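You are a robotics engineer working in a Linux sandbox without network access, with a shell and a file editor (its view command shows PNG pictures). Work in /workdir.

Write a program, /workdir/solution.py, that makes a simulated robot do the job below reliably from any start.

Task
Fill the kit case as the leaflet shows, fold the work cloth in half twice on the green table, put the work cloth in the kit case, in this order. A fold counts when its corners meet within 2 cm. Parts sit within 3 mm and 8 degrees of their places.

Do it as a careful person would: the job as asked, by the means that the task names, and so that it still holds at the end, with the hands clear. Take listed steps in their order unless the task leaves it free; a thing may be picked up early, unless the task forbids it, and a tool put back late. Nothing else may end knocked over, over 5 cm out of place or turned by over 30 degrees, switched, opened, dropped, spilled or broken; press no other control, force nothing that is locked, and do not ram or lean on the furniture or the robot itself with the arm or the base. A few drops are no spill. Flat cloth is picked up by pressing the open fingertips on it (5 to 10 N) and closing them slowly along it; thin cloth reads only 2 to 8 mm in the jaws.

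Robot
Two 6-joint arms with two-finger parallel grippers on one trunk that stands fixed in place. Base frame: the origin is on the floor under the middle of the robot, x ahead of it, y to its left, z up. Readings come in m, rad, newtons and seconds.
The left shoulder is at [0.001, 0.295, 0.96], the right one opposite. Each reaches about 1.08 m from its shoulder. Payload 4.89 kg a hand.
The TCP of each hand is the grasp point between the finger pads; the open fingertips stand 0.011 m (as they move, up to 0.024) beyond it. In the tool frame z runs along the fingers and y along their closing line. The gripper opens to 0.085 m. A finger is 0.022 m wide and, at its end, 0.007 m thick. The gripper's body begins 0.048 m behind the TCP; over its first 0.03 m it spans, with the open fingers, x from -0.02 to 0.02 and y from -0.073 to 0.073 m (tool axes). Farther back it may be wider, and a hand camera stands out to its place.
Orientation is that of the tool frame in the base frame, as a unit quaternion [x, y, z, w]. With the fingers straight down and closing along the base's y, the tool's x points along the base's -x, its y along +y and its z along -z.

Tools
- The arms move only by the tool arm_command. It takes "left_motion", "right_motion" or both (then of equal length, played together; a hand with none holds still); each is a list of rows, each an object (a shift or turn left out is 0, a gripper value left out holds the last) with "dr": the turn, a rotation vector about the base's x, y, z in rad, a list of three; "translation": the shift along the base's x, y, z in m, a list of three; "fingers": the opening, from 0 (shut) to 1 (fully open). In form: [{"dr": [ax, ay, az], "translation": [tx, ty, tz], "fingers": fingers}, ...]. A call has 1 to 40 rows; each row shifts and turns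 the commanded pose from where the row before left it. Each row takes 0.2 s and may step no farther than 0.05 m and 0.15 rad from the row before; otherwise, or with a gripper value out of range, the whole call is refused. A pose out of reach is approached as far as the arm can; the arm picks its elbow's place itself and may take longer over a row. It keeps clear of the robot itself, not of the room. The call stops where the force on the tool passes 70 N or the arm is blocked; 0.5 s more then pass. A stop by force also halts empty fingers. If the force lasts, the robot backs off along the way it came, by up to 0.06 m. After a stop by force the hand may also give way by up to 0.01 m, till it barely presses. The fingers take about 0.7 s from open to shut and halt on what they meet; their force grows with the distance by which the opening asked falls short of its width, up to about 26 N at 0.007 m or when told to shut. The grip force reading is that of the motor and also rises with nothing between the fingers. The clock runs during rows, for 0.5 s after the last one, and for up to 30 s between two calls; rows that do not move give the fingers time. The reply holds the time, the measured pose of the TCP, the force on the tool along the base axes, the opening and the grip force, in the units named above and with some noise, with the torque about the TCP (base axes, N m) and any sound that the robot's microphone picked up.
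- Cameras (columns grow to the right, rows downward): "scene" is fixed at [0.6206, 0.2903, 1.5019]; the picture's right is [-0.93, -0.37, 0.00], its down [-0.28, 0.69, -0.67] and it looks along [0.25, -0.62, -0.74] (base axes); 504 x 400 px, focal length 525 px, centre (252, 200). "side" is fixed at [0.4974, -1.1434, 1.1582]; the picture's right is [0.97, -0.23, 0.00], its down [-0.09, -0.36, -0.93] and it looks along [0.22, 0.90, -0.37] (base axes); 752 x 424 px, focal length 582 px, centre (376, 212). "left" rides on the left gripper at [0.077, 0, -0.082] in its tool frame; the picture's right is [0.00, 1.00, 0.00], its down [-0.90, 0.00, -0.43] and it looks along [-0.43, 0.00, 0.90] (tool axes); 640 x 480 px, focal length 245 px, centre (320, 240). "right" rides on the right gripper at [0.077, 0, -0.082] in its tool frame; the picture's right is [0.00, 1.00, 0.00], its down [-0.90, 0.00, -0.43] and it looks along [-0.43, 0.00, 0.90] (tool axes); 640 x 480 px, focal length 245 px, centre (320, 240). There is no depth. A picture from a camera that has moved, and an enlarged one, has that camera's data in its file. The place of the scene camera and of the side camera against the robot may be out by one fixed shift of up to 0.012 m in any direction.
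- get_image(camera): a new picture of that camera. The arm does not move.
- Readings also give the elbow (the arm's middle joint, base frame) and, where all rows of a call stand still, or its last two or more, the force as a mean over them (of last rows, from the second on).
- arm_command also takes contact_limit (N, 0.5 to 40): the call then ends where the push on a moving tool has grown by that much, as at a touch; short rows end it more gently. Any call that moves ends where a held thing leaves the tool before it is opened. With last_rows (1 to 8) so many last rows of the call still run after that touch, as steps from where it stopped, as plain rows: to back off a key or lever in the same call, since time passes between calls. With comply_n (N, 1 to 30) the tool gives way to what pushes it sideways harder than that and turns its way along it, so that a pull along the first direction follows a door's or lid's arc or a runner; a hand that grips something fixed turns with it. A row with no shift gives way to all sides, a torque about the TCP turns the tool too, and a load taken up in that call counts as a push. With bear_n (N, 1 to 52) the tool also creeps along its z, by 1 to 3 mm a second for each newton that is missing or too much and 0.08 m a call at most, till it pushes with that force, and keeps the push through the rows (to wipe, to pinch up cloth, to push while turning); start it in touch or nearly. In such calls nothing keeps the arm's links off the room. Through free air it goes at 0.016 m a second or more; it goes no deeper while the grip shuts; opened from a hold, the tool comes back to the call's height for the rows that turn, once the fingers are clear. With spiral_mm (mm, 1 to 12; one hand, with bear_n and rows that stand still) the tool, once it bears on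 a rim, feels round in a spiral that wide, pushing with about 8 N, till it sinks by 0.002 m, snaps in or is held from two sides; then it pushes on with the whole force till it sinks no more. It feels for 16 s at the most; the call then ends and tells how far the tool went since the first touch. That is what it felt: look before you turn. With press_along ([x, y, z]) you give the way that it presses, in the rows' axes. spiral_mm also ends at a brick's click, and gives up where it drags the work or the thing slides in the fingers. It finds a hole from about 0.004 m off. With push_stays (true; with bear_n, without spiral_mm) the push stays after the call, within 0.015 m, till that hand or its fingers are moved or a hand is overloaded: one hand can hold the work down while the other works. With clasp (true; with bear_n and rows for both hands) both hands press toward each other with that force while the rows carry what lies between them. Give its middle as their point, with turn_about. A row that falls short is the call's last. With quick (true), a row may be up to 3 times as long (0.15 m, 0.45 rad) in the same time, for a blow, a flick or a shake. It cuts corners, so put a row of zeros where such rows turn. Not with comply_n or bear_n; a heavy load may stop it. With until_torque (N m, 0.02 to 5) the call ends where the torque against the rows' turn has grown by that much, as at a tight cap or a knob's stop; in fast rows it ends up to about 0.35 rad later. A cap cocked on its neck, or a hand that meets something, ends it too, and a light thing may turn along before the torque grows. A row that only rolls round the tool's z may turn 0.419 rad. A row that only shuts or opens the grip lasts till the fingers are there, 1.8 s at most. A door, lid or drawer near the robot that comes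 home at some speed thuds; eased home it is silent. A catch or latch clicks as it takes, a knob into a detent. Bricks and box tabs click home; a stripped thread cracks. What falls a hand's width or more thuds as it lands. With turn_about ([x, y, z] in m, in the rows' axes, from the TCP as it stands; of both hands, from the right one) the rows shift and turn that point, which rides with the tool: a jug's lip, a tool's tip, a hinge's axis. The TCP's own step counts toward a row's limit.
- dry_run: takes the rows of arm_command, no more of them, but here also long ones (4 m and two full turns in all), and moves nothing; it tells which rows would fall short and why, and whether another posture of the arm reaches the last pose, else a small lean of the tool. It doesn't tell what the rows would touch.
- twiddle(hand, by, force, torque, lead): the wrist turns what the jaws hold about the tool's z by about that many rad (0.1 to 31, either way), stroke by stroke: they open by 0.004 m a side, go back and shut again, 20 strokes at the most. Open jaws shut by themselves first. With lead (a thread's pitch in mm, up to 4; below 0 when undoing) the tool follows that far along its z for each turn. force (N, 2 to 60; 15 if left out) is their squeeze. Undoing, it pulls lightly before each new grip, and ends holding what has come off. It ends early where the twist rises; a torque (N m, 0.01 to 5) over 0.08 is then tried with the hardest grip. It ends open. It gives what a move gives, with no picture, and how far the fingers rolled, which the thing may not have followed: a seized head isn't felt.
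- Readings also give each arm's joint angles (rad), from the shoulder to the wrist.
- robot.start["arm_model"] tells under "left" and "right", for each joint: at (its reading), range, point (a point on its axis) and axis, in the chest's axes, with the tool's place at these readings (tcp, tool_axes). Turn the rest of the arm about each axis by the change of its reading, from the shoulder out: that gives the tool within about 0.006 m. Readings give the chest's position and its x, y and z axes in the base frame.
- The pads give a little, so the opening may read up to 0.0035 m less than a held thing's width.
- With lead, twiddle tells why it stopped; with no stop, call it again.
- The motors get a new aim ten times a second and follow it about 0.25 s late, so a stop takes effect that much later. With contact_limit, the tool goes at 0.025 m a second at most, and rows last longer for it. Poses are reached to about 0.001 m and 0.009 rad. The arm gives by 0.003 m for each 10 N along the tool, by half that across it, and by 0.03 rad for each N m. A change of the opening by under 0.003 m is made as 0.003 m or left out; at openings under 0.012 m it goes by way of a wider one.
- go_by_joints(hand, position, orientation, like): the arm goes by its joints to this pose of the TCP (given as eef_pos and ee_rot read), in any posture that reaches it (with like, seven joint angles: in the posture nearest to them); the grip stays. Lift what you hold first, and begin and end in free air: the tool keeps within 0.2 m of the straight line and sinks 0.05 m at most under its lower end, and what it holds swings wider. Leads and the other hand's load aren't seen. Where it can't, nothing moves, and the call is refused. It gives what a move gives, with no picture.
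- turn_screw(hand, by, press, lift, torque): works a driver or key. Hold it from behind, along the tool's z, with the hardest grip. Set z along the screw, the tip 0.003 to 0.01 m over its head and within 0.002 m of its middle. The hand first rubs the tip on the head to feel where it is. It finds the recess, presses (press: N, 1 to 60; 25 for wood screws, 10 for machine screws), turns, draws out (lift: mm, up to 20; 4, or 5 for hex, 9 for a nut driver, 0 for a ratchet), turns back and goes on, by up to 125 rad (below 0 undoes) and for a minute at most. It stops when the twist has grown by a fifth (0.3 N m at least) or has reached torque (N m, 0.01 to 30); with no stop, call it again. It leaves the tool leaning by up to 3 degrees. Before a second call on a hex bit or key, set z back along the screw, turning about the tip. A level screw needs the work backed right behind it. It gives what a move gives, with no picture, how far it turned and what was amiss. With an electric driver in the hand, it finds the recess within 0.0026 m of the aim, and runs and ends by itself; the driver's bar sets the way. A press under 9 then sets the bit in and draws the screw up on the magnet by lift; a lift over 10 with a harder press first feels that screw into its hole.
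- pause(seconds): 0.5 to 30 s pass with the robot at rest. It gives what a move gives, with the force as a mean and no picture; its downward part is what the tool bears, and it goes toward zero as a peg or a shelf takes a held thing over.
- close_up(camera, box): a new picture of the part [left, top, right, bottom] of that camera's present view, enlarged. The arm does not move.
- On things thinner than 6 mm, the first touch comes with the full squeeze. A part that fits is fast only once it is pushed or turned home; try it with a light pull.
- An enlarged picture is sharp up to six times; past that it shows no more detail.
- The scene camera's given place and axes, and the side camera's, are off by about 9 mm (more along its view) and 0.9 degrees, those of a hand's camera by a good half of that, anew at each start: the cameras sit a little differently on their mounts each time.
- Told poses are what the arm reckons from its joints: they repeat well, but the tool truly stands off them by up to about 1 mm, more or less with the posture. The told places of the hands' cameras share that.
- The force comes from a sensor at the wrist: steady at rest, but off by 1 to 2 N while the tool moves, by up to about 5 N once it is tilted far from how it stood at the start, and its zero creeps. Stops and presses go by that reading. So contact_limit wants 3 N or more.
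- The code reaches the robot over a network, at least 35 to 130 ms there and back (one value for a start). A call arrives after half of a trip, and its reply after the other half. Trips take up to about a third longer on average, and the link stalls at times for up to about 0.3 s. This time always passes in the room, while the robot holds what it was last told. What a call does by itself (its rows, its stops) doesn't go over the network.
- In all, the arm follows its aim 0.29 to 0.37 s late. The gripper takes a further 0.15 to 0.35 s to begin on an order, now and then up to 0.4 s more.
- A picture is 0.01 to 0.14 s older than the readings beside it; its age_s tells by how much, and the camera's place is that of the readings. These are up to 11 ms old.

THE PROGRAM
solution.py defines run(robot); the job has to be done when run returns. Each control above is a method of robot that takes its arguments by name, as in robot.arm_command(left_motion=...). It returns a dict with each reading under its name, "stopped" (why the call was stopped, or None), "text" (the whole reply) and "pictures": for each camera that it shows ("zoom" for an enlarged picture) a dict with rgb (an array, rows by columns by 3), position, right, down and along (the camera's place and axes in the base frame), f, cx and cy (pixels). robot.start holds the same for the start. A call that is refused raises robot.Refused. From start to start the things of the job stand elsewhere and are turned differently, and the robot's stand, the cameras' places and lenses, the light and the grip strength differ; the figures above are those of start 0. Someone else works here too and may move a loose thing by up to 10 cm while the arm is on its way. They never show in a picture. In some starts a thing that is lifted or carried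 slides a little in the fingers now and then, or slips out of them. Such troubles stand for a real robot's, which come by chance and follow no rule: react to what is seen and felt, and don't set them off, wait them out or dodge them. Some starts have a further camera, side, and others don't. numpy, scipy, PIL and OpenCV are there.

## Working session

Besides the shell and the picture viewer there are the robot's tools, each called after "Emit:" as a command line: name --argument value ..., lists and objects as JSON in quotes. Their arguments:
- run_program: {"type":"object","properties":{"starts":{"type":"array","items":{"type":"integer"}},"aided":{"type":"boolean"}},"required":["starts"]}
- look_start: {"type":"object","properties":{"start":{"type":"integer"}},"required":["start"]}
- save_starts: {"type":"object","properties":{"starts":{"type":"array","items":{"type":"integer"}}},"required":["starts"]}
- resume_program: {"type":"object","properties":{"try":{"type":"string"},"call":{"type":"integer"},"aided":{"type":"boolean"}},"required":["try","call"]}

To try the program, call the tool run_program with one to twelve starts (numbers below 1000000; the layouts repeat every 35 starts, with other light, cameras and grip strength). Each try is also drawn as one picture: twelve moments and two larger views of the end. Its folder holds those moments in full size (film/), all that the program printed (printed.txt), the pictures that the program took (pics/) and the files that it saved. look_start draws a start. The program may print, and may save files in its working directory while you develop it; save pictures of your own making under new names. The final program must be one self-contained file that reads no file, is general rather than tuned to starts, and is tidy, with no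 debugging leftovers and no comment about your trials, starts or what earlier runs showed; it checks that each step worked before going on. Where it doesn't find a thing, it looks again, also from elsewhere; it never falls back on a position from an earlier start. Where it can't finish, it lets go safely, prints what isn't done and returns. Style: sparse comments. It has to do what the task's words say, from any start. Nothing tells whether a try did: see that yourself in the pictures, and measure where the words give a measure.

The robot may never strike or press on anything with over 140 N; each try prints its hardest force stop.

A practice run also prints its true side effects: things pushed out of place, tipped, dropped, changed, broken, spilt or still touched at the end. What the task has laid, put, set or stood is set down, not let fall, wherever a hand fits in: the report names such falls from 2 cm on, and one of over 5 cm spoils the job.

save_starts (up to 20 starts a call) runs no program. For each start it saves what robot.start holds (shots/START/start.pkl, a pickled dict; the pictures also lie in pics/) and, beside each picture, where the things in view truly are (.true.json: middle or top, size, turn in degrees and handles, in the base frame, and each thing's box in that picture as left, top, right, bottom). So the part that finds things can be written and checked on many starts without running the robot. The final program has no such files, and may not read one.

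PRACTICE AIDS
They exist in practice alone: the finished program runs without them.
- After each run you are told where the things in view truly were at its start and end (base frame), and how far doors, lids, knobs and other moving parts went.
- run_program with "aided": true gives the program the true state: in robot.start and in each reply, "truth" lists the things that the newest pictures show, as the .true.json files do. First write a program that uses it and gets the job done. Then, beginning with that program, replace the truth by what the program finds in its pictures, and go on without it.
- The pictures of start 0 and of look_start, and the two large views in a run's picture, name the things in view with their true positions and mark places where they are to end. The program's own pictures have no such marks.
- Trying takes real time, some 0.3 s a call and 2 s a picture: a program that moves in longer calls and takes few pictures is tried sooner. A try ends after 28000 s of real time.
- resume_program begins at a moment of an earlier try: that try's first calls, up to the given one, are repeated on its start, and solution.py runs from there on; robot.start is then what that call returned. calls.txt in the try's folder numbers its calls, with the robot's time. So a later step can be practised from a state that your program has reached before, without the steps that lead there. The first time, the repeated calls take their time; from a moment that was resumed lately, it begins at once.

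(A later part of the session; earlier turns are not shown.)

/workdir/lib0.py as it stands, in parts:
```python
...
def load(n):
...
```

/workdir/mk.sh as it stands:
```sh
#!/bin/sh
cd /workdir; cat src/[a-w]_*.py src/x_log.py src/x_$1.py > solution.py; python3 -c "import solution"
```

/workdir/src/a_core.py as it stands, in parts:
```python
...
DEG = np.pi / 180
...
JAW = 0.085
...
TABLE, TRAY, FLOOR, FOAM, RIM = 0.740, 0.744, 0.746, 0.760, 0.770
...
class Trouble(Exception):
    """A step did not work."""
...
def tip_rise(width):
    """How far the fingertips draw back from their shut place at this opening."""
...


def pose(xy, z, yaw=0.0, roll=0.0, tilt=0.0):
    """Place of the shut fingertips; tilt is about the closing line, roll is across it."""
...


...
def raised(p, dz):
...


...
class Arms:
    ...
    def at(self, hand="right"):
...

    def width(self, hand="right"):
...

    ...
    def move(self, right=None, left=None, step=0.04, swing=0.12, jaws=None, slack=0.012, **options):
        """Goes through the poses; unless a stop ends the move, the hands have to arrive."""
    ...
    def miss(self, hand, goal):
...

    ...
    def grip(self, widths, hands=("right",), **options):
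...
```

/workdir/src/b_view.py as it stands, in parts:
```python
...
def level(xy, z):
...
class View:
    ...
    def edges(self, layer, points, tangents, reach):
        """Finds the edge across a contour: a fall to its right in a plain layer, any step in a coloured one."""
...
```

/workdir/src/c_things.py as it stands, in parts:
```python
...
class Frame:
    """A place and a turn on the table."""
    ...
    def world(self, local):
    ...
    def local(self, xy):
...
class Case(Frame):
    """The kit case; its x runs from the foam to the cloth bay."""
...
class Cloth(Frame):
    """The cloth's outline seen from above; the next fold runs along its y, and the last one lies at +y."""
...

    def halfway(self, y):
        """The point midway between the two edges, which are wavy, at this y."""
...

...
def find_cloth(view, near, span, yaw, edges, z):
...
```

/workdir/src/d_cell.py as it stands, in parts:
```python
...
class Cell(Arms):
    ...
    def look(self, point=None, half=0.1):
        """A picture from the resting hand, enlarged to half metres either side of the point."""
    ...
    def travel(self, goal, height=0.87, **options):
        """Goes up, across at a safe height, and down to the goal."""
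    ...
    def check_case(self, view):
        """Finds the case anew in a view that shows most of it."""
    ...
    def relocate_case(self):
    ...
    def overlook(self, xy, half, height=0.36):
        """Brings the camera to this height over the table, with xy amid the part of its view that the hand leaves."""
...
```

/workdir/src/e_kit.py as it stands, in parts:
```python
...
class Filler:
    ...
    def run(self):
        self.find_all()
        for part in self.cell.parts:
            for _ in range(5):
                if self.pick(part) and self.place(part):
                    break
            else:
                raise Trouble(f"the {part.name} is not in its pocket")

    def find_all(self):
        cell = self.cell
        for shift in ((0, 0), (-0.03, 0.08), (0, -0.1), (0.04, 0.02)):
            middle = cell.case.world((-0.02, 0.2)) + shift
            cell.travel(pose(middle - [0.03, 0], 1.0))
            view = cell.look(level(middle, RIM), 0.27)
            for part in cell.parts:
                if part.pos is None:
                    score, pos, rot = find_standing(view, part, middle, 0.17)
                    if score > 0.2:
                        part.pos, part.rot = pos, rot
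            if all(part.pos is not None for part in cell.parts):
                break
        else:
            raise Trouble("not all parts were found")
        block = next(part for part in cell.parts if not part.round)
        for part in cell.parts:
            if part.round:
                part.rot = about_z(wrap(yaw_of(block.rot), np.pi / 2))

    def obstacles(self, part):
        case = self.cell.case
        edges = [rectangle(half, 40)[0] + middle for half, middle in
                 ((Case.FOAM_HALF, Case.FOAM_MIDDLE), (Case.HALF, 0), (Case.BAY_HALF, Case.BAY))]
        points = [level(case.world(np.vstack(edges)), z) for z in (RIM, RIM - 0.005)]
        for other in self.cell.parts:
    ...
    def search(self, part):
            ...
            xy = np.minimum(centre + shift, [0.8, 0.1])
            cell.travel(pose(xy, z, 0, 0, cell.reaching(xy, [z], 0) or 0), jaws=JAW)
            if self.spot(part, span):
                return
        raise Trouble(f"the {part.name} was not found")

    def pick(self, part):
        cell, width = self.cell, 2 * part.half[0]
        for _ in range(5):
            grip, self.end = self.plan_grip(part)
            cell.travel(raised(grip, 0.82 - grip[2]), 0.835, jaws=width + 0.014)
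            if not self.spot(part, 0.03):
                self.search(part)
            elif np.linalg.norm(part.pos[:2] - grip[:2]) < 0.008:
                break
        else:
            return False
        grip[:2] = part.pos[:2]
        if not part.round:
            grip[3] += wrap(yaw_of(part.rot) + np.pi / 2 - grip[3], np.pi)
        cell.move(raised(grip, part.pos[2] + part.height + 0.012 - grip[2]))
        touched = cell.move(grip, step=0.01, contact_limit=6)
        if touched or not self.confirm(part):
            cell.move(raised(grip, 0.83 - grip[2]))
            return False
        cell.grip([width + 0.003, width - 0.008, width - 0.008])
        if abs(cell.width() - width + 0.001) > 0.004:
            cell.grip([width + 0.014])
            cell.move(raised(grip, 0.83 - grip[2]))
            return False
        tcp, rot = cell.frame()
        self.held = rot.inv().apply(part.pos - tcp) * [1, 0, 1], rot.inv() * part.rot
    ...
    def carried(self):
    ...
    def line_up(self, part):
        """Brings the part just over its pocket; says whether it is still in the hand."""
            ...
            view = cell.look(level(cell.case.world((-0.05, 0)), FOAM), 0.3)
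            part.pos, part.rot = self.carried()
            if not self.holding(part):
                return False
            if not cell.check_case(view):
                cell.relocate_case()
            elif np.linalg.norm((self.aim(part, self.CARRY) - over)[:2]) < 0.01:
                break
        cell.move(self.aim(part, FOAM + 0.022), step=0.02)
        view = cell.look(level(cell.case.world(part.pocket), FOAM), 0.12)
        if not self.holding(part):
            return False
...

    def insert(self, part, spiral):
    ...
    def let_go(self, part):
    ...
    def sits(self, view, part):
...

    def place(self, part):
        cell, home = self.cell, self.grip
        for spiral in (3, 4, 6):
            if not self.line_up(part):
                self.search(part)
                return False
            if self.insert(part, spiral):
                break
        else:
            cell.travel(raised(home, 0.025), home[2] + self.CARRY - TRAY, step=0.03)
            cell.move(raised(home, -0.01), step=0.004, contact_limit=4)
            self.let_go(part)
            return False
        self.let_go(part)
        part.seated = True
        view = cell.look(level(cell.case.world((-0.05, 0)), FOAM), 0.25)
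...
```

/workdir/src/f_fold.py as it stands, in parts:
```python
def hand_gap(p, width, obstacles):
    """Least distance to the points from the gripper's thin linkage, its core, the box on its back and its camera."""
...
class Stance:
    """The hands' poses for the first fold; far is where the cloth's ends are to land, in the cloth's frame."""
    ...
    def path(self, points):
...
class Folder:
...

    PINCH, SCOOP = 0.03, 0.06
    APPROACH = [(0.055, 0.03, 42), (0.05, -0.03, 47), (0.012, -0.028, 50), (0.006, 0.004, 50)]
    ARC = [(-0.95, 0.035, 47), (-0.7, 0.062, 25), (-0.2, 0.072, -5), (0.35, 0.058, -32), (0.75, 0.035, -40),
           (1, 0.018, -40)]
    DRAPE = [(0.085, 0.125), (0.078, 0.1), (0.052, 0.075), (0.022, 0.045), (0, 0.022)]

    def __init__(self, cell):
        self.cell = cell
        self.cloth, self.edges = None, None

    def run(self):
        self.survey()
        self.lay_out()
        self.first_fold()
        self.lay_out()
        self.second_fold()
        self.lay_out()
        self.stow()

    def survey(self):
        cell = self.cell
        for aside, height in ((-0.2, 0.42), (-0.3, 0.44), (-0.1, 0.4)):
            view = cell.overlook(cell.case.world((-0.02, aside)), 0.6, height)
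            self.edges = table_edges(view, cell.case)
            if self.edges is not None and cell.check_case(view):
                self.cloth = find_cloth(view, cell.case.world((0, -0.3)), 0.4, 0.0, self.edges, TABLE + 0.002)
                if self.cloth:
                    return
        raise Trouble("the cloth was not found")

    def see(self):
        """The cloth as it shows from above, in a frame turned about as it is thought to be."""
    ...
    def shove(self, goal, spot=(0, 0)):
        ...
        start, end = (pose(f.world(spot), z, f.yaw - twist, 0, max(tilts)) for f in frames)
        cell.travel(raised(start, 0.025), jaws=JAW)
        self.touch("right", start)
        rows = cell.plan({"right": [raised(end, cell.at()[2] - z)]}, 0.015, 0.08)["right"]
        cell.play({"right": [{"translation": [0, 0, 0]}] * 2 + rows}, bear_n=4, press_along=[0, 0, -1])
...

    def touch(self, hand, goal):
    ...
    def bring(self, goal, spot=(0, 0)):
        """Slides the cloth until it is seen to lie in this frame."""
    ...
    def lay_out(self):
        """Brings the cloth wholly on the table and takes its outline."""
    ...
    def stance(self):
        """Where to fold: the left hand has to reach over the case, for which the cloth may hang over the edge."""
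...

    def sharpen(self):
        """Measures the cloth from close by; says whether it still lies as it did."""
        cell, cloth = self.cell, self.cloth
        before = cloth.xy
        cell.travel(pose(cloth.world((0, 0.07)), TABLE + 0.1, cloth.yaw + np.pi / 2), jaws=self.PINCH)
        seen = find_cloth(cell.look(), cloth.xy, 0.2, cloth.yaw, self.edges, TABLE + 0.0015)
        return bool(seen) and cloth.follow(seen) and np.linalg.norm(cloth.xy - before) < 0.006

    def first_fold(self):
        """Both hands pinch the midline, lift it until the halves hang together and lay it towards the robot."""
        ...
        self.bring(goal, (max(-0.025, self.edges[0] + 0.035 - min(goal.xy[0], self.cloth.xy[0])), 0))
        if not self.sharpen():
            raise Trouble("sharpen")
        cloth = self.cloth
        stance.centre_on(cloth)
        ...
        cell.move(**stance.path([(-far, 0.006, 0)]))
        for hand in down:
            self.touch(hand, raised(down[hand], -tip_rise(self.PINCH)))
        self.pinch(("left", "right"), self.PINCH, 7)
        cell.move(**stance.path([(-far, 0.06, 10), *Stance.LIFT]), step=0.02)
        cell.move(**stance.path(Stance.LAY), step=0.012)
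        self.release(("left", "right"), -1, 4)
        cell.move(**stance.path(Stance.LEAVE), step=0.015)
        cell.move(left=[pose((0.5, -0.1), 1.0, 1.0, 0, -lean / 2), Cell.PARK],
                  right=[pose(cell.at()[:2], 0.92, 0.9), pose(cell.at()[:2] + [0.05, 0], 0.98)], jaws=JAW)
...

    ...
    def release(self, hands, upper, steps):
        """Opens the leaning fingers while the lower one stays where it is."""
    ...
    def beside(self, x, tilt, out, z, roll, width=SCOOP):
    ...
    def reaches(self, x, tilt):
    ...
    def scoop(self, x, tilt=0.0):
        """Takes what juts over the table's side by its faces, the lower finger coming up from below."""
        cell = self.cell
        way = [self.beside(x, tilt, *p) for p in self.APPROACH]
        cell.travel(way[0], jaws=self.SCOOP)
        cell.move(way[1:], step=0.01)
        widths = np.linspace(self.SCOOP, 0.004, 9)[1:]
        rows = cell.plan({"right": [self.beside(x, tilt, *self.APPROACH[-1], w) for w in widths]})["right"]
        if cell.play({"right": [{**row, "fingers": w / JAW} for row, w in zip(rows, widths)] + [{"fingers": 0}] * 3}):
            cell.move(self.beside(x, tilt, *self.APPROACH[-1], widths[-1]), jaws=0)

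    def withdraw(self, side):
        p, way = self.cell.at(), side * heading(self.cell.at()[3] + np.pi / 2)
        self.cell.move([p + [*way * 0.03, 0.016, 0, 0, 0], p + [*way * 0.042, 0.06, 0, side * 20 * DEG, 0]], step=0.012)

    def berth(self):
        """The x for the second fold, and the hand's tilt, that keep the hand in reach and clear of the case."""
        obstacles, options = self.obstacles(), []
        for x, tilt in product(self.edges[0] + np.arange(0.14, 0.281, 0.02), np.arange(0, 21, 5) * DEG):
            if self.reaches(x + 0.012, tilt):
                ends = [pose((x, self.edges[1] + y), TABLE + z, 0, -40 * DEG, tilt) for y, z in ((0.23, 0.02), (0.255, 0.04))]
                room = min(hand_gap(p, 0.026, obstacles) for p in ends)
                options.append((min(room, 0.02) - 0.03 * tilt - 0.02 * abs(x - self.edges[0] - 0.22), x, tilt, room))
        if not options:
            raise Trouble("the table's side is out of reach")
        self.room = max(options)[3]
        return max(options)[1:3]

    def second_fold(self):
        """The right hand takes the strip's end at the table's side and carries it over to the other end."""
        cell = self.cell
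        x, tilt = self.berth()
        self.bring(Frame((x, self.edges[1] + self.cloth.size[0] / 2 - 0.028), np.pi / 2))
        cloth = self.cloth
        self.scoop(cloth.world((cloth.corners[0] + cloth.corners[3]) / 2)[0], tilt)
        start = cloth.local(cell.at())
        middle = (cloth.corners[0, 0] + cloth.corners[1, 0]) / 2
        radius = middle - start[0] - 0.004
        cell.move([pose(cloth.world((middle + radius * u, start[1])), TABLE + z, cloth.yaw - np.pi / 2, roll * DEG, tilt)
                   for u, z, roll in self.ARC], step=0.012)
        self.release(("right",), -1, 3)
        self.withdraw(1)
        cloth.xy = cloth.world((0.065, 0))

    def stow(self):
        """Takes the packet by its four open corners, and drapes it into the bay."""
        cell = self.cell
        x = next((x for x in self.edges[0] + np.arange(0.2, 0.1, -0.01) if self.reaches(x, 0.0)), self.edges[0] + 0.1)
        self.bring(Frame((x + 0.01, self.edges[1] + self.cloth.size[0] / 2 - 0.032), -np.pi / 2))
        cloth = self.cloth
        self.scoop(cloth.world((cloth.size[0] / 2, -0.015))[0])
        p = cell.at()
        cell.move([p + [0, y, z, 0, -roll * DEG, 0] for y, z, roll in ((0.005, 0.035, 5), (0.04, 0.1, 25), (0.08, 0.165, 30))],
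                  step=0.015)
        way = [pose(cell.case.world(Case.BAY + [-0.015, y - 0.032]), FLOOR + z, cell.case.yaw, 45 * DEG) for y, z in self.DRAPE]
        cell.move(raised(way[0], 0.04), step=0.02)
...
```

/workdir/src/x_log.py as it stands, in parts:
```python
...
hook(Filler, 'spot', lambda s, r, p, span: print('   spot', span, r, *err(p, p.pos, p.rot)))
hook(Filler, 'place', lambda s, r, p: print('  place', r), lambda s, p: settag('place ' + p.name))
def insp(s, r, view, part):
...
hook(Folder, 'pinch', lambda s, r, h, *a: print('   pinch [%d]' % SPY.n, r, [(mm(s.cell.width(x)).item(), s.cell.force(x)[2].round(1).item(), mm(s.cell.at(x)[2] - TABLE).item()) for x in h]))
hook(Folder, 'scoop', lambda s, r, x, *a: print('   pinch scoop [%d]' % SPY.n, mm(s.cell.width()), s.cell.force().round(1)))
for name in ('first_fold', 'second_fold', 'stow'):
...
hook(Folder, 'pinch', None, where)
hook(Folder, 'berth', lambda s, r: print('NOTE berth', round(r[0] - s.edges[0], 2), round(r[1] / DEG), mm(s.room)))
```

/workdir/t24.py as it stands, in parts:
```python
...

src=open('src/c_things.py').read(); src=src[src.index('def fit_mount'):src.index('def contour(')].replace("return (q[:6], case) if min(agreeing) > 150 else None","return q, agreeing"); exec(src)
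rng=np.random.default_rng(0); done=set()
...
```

```bash
cd /workdir; ls shots | tr '\n' ' '; ls shots/3 shots/3/pics; python3 - <<'E'
import json,glob
f=glob.glob('shots/3/pics/*scene*.true.json')[0]
d=json.load(open(f))
th=d['things'] if isinstance(d,dict) else d
for t in th: print(json.dumps(t)[:420])
if isinstance(d,dict): print([k for k in d])
E
```

```text
0 1 10 11 12 13 14 15 16 17 18 19 2 20 21 22 23 24 25 26 27 28 29 3 30 31 32 33 34 35 36 37 38 39 4 5 6 7 8 9 shots/3:
pics
start.pkl

shots/3/pics:
000_left.json
000_left.png
000_left.true.json
000_right.json
000_right.png
000_right.true.json
000_scene.json
000_scene.png
000_scene.true.json
000_side.json
000_side.png
000_side.true.json
{"name": "kit case", "centre": [0.789, -0.151, 0.755], "size": [0.2, 0.32, 0.03], "yaw": -95.0, "tilt": 0, "foot_top_z": [0.74, 0.77], "box": [185, 188, 367, 299]}
{"name": "amber bead tube", "centre": [0.804, 0.019, 0.772], "size": [0.022, 0.022, 0.056], "yaw": -90.0, "tilt": 0, "foot_top_z": [0.744, 0.8], "box": [219, 259, 232, 290]}
{"name": "rose kit spool", "centre": [0.74, 0.019, 0.766], "size": [0.029, 0.029, 0.044], "yaw": -90.0, "tilt": 0, "foot_top_z": [0.744, 0.788], "box": [248, 274, 265, 302]}
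{"name": "mint kit spool", "centre": [0.804, 0.085, 0.766], "size": [0.029, 0.029, 0.044], "yaw": -90.0, "tilt": 0, "foot_top_z": [0.744, 0.788], "box": [196, 286, 214, 314]}
{"name": "blue bead tube", "centre": [0.74, 0.085, 0.772], "size": [0.022, 0.022, 0.056], "yaw": -90.0, "tilt": 0, "foot_top_z": [0.744, 0.8], "box": [230, 293, 244, 325]}
{"name": "clasp tin", "centre": [0.668, 0.021, 0.759], "size": [0.042, 0.042, 0.03], "yaw": -90.0, "tilt": 0, "foot_top_z": [0.744, 0.774], "box": [281, 291, 306, 321]}
{"name": "needle case", "centre": [0.862, 0.019, 0.77], "size": [0.016, 0.016, 0.052], "yaw": -90.0, "tilt": 0, "foot_top_z": [0.744, 0.796], "box": [194, 252, 205, 278]}
{"name": "glue stick", "centre": [0.862, 0.085, 0.775], "size": [0.016, 0.016, 0.062], "yaw": -90.0, "tilt": 0, "foot_top_z": [0.744, 0.806], "box": [172, 268, 184, 300]}
{"name": "wax block", "centre": [0.668, 0.088, 0.76], "size": [0.04, 0.024, 0.032], "yaw": 0.0, "tilt": 0, "foot_top_z": [0.744, 0.776], "box": [260, 316, 290, 348]}
{"name": "work cloth", "centre": [0.748, -0.417, 0.741], "corners": [[0.619, -0.549, 0.741], [0.881, -0.54, 0.741], [0.869, -0.28, 0.741], [0.607, -0.289, 0.741]], "top_z": 0.744, "own_corners": [[0.607, -0.289, 0.741], [0.619, -0.549, 0.741], [0.881, -0.54, 0.741], [0.869, -0.28, 0.741]], "lies_open": 1.0, "box": [273, 158, 405, 231]}
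{"name": "green table", "top": [0.9, 0.005, 0.74], "size": [1.2, 0.66], "yaw": -90.0}
{"name": "kit case", "top": [0.853, -0.157, 0.746], "size": [0.186, 0.178], "yaw": -95.0}
{"name": "goods tray", "centre": [0.758, 0.052, 0.746], "size": [0.135, 0.27, 0.012], "yaw": -90.0, "tilt": 0, "foot_top_z": [0.74, 0.752], "box": [155, 260, 324, 363]}
{"name": "calculator", "centre": [0.45, -0.73, 0.81], "size": [0.1, 0.145, 0.02], "yaw": 174.0, "tilt": 0, "foot_top_z": [0.8, 0.82], "box": [466, 125, 504, 158]}
{"name": "rubber stamp", "centre": [0.48, -0.85, 0.839], "size": [0.062, 0.03, 0.078], "yaw": -172.0, "tilt": 0, "foot_top_z": [0.8, 0.878], "handles": [[0.48, -0.85, 0.86]], "box": [472, 99, 498, 128]}
{"name": "teal t-shirt", "centre": [0.758, 0.367, 0.762], "corners": [[0.675, 0.29, 0.742], [0.838, 0.308, 0.75], [0.764, 0.481, 0.76], [0.652, 0.438, 0.755]], "top_z": 0.81, "own_corners": [[0.706, 0.36, 0.745], [0.725, 0.368, 0.742], [0.795, 0.309, 0.741], [0.673, 0.445, 0.741]], "lies_open": 0.23, "neck": [0.805, 0.411, 0.742], "box": [79, 378, 165, 400]}
['time_s', 'things']
```

```bash
cd /workdir; cp -r src old/src_053; python3 - <<'E'
import re
p='src/f_fold.py'; s=open(p).read()
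def rep(a,b,cnt=1):
    global s
    assert s.count(a)>=1,a
    s=s.replace(a,b) if cnt==0 else s.replace(a,b,cnt)
rep('''        self.cloth, self.edges = None, None

    def run(self):
        self.survey()
        self.lay_out()
        self.first_fold()
        self.lay_out()
        self.second_fold()
        self.lay_out()
        self.stow()
''','''        self.cloth, self.edges = None, None
        self.folds, self.stowed = 0, False

    def run(self):
        """Each round takes the step that the cloth's outline calls for, so a step that failed comes again."""
        self.survey()
        for _ in range(10):
            self.lay_out()
            self.folds = self.count_folds()
            (self.first_fold, self.second_fold, self.stow)[self.folds]()
            if self.stowed:
                return
        raise Trouble("the cloth could not be handled")

    def count_folds(self):
        cloth = self.cloth
        if cloth.size[1] > 1.5 * cloth.size[0]:
            cloth = self.cloth = cloth.turned(np.pi / 2)
        for folds, size in enumerate(self.SIZES):
            if np.abs(cloth.size - size).max() < 0.02:
                return folds
        raise Trouble("the cloth lies askew or rumpled")
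''')
rep('''    PINCH, SCOOP = 0.03, 0.06
''','''    SIZES = [(0.26, 0.26), (0.26, 0.128), (0.126, 0.128)]
    PINCH, SCOOP = 0.03, 0.06
''')
rep('''        if not self.sharpen():
            raise Trouble("sharpen")
''','''        if not self.sharpen():
            return
''')
rep('''        for hand in down:
            self.touch(hand, raised(down[hand], -tip_rise(self.PINCH)))
        self.pinch(("left", "right"), self.PINCH, 7)
        cell.move(**stance.path([(-far, 0.06, 10), *Stance.LIFT]), step=0.02)
        cell.move(**stance.path(Stance.LAY), step=0.012)
        self.release(("left", "right"), -1, 4)
        cell.move(**stance.path(Stance.LEAVE), step=0.015)
''','''        if self.pinch(down) and self.carry(stance.path([(-far, 0.06, 10), *Stance.LIFT]), 0.02):
            self.carry(stance.path(Stance.LAY), 0.012)
            self.release(down, -1, 4)
            cell.move(**stance.path(Stance.LEAVE), step=0.015)
            cloth.xy, cloth.yaw = cloth.world((far - 0.09, 0)), cloth.yaw + np.pi / 2
        else:
            cell.move(**stance.path([(-far, 0.008, 0)]), step=0.012)
            cell.grip([self.PINCH], down)
            cell.move(**stance.path([(-far, 0.15, 0)]))
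''')
rep('''jaws=JAW)
        cloth.xy, cloth.yaw = cloth.world((far - 0.09, 0)), cloth.yaw + np.pi / 2

    def pinch(self, hands, opening, force):
        widths = [opening] * 2 + list(np.linspace(opening, 0, 9)) + [0] * 4
        if self.cell.grip(widths, hands, bear_n=force, press_along=[0, 0, -1]):
            self.cell.grip([0] * 5, hands, bear_n=force, press_along=[0, 0, -1])
''','''jaws=JAW)

    def empty(self, hands):
        return [hand for hand in hands if self.cell.width(hand) < 0.0008]

    def pinch(self, spots):
        """Presses the fingertips on the cloth and shuts them along it; a hand that missed tries again."""
        cell, hands = self.cell, list(spots)
        widths = [self.PINCH] * 2 + list(np.linspace(self.PINCH, 0, 9)) + [0] * 4
        for force in (7, 8.5, 10):
            for hand in hands:
                self.touch(hand, raised(spots[hand], -tip_rise(self.PINCH)))
            if cell.grip(widths, hands, bear_n=force, press_along=[0, 0, -1]):
                cell.grip([0] * 5, hands, bear_n=force, press_along=[0, 0, -1])
            hands = self.empty(spots)
            if not hands:
                return True
            cell.move(**{hand: raised(spots[hand], 0.008) for hand in hands})
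            cell.grip([self.PINCH], hands)
        return False

    def carry(self, paths, step):
        """Goes through the poses, also after a stop on the way; says whether the cloth is still held."""
        for _ in range(3):
            if not self.cell.move(**paths, step=step) or self.empty(paths):
                break
            nearest = np.argmin([self.cell.miss("right", p) for p in paths["right"]])
            paths = {hand: path[nearest:] for hand, path in paths.items()}
        return not self.empty(paths)
''')
rep('''        """Takes what juts over the table's side by its faces, the lower finger coming up from below."""
        cell = self.cell
        way = [self.beside(x, tilt, *p) for p in self.APPROACH]
        cell.travel(way[0], jaws=self.SCOOP)
        cell.move(way[1:], step=0.01)
''','''        """Takes what juts over the table's side by its faces, the lower finger coming up from below."""
        cell = self.cell
        way = [self.beside(x, tilt, *p) for p in self.APPROACH]
        cell.travel(way[0], jaws=self.SCOOP)
        if not self.unmoved(0.012):
            return False
        cell.move(way[1:], step=0.01)
''')
rep('''            cell.move(self.beside(x, tilt, *self.APPROACH[-1], widths[-1]), jaws=0)
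''','''            cell.move(self.beside(x, tilt, *self.APPROACH[-1], widths[-1]), jaws=0)
        if self.empty(["right"]):
            cell.move(raised(cell.at(), 0.05), jaws=self.PINCH)
            return False
        return True
''')
i=s.index('    def berth(self):')
s=s[:i]+'''    def berth(self):
        """The x for the second fold, and the hand's tilt, that keep the hand in reach and clear of the case."""
        obstacles, options = self.obstacles(), []
        for x, tilt in product(self.edges[0] + np.arange(0.14, 0.281, 0.02), np.arange(0, 21, 5) * DEG):
            if self.reaches(x + 0.012, tilt):
                room = min(hand_gap(pose((x, self.edges[1] + y), TABLE + z, 0, -40 * DEG, tilt), 0.026, obstacles)
                           for y, z in ((0.23, 0.02), (0.255, 0.04)))
                options.append((min(room, 0.02) - 0.03 * tilt - 0.02 * abs(x - self.edges[0] - 0.22), x, tilt))
        if not options:
            raise Trouble("the table's side is out of reach")
        return max(options)[1:]

    def second_fold(self):
        """The right hand takes the strip's end at the table's side and carries it over to the other end."""
        cell = self.cell
        x, tilt = self.berth()
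        self.bring(Frame((x, self.edges[1] + self.cloth.size[0] / 2 - 0.028), np.pi / 2))
        cloth = self.cloth
        if not self.scoop(cloth.world((cloth.corners[0] + cloth.corners[3]) / 2)[0], tilt):
            return
        start = cloth.local(cell.at())
        middle = (cloth.corners[0, 0] + cloth.corners[1, 0]) / 2
        radius = middle - start[0] - 0.004
        arc = [pose(cloth.world((middle + radius * u, start[1])), TABLE + z, cloth.yaw - np.pi / 2, roll * DEG, tilt)
               for u, z, roll in self.ARC]
        if self.carry({"right": arc}, 0.012):
            cloth.xy = cloth.world((0.065, 0))
        self.release(["right"], -1, 3)
        self.withdraw(1)

    def drape(self):
        case = self.cell.case
        return [pose(case.world(Case.BAY + [-0.015, y - 0.032]), FLOOR + z, case.yaw, 45 * DEG) for y, z in self.DRAPE]

    def stow(self):
        """Takes the packet by its four open corners, and drapes it into the bay."""
        cell = self.cell
        x = next((x for x in self.edges[0] + np.arange(0.2, 0.1, -0.01) if self.reaches(x, 0.0)), self.edges[0] + 0.1)
        self.bring(Frame((x + 0.01, self.edges[1] + self.cloth.size[0] / 2 - 0.032), -np.pi / 2))
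        if not self.scoop(self.cloth.world((self.cloth.size[0] / 2, -0.015))[0]):
            return
        lift = [cell.at() + [0, y, z, 0, -roll * DEG, 0] for y, z, roll in self.HOIST]
        if not (self.carry({"right": lift}, 0.015) and self.carry({"right": [raised(self.drape()[0], 0.04)]}, 0.02)):
            return
        cell.check_case(cell.look(level(cell.case.xy, FOAM), 0.3))
        self.carry({"right": [raised(self.drape()[0], 0.04), *self.drape()]}, 0.012)
        self.release(["right"], 1, 3)
        self.withdraw(-1)
        self.stowed = self.in_bay()

    def in_bay(self):
        cell = self.cell
        view = cell.overlook(cell.case.world(Case.BAY), 0.2, 0.3)
        cell.check_case(view)
        self.cloth = find_cloth(view, cell.case.world(Case.BAY), 0.17, cell.case.yaw, self.edges, FLOOR + 0.006)
        return bool(self.cloth)
'''
rep('''    DRAPE = [''','''    HOIST = [(0.005, 0.035, 5), (0.04, 0.1, 25), (0.08, 0.165, 30)]
    DRAPE = [''')
rep('''    def sharpen(self):
        """Measures the cloth from close by; says whether it still lies as it did."""
        cell, cloth = self.cell, self.cloth
        before = cloth.xy
        cell.travel(pose(cloth.world((0, 0.07)), TABLE + 0.1, cloth.yaw + np.pi / 2), jaws=self.PINCH)
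        seen = find_cloth(cell.look(), cloth.xy, 0.2, cloth.yaw, self.edges, TABLE + 0.0015)
''','''    def unmoved(self, leeway):
        view = self.cell.look()
        return True

    def sharpen(self):
        """Measures the cloth from close by; says whether it still lies as it did."""
        cell, cloth = self.cell, self.cloth
        before = cloth.xy
        cell.travel(pose(cloth.world((0, 0.07)), TABLE + 0.1, cloth.yaw + np.pi / 2), jaws=self.PINCH)
        seen = find_cloth(cell.look(), cloth.xy, 0.2, cloth.yaw, self.edges, TABLE + 0.0015)
''')
rep('''        cell.travel(raised(start, 0.025), jaws=JAW)
''','''        cell.travel(raised(start, 0.025), jaws=JAW)
        self.unmoved(0.02)
''')
open(p,'w').write(s)

p='src/c_things.py'; s=open(p).read()
rep('''    def halfway(self, y):''','''    def turned(self, angle):
        return Cloth(self.world(self.outline), self.sure, self.yaw + angle)

    def halfway(self, y):''')
open(p,'w').write(s)

p='src/e_kit.py'; s=open(p).read()
rep('''        self.find_all()
        for part in self.cell.parts:
            for _ in range(5):
                if self.pick(part) and self.place(part):
                    break
            else:
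                raise Trouble(f"the {part.name} is not in its pocket")
''','''        self.find_all()
        for _ in range(3):
            for part in self.cell.parts:
                self.fill(part)
            if self.inspect():
                return
        raise Trouble("the kit case could not be filled")

    def fill(self, part):
        try:
            for _ in range(3):
                if not part.seated and self.pick(part):
                    self.place(part)
        except Trouble as trouble:
            print(f"Leaving the {part.name} for later: {trouble}.")
            if self.held:
                self.put_back(part)

    def inspect(self):
        """Looks from several sides until each part that was put in has been seen in its pocket."""
        cell = self.cell
        unseen = [part for part in cell.parts if part.seated]
        for xy, yaw in (((-0.1, 0), 0), ((-0.09, 0), 80), ((-0.09, 0), -60)):
            if unseen:
                cell.travel(pose(cell.case.world(xy), 0.87, cell.case.yaw + yaw * DEG), jaws=JAW)
                view = cell.look(level(cell.case.world(Case.FOAM_MIDDLE), FOAM), 0.16)
                if not cell.check_case(view):
                    cell.relocate_case()
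                unseen = [part for part in unseen if not self.sits(view, part)]
        for part in unseen:
            part.seated = False
        return all(part.seated for part in cell.parts)
''')
rep('''        part.pos, part.rot = self.carried()
        cell.grip([2 * part.half[0] + 0.005])
        cell.move(raised(cell.at(), 0.86 - cell.at()[2]), step=0.02)
''','''        part.pos, part.rot = self.carried()
        self.held = None
        cell.grip([2 * part.half[0] + 0.005])
        cell.move(raised(cell.at(), 0.86 - cell.at()[2]), step=0.02)

    def put_back(self, part):
        self.cell.travel(raised(self.grip, 0.025), self.grip[2] + self.CARRY - TRAY, step=0.03)
        self.cell.move(raised(self.grip, -0.01), step=0.004, contact_limit=4)
        self.let_go(part)
''')
i=s.index('    def place(self, part):')
s=s[:i]+'''    def place(self, part):
        cell = self.cell
        for spiral in (3, 4, 6):
            if not self.line_up(part):
                self.held = None
                return self.search(part)
            if self.insert(part, spiral):
                break
        else:
            return self.put_back(part)
        self.let_go(part)
        part.seated = True
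        view = cell.look(level(cell.case.world((-0.05, 0)), FOAM), 0.25)
        part.seated = cell.check_case(view) and self.sits(view, part)
'''
open(p,'w').write(s)

p='src/x_log.py'; s=open(p).read()
rep("round(r[1] / DEG), mm(s.room))","round(r[1] / DEG))")
rep("print('  place', r)","print('  place', p.seated)")
rep("lambda s, r, x, *a: print('   pinch scoop [%d]' % SPY.n,","lambda s, r, x, *a: print('   pinch scoop [%d]' % SPY.n, r,")
s+='''hook(Folder, 'unmoved', lambda s, r, *a: SPY.log[-1].update(cloth=dict(s.cloth.__dict__), edges=s.edges, tag='unmoved'))
hook(Folder, 'in_bay', lambda s, r: print('RES bay', r, *([mm(s.cell.case.local(s.cloth.xy) - Case.BAY), mm(s.cloth.size)] if s.cloth else [])), lambda s: settag('bay'))
hook(Filler, 'inspect', lambda s, r: print('  inspect', r), lambda s: (print('inspect [%d]' % SPY.n), settag('inspect')))
'''
open(p,'w').write(s)
E
cat src/x_cloth.py; ./mk.sh full
```

```text
def run(robot):
    global SPY
    SPY = Spy(robot); cell = Cell(SPY); SPY.cell = cell
    try:
        cell.survey()
        for p in cell.parts: p.seated = True; p.pos = level(cell.case.world(p.pocket), FLOOR)
        Folder(cell).run()
    except Trouble as e:
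        print('TROUBLE', e); builtins.print('TROUBLE', e)
    finally:
        finale(cell); pickle.dump(dict(log=SPY.log, mount=cell.mount, gain=cell.gain), open('log.pkl', 'wb'))
```

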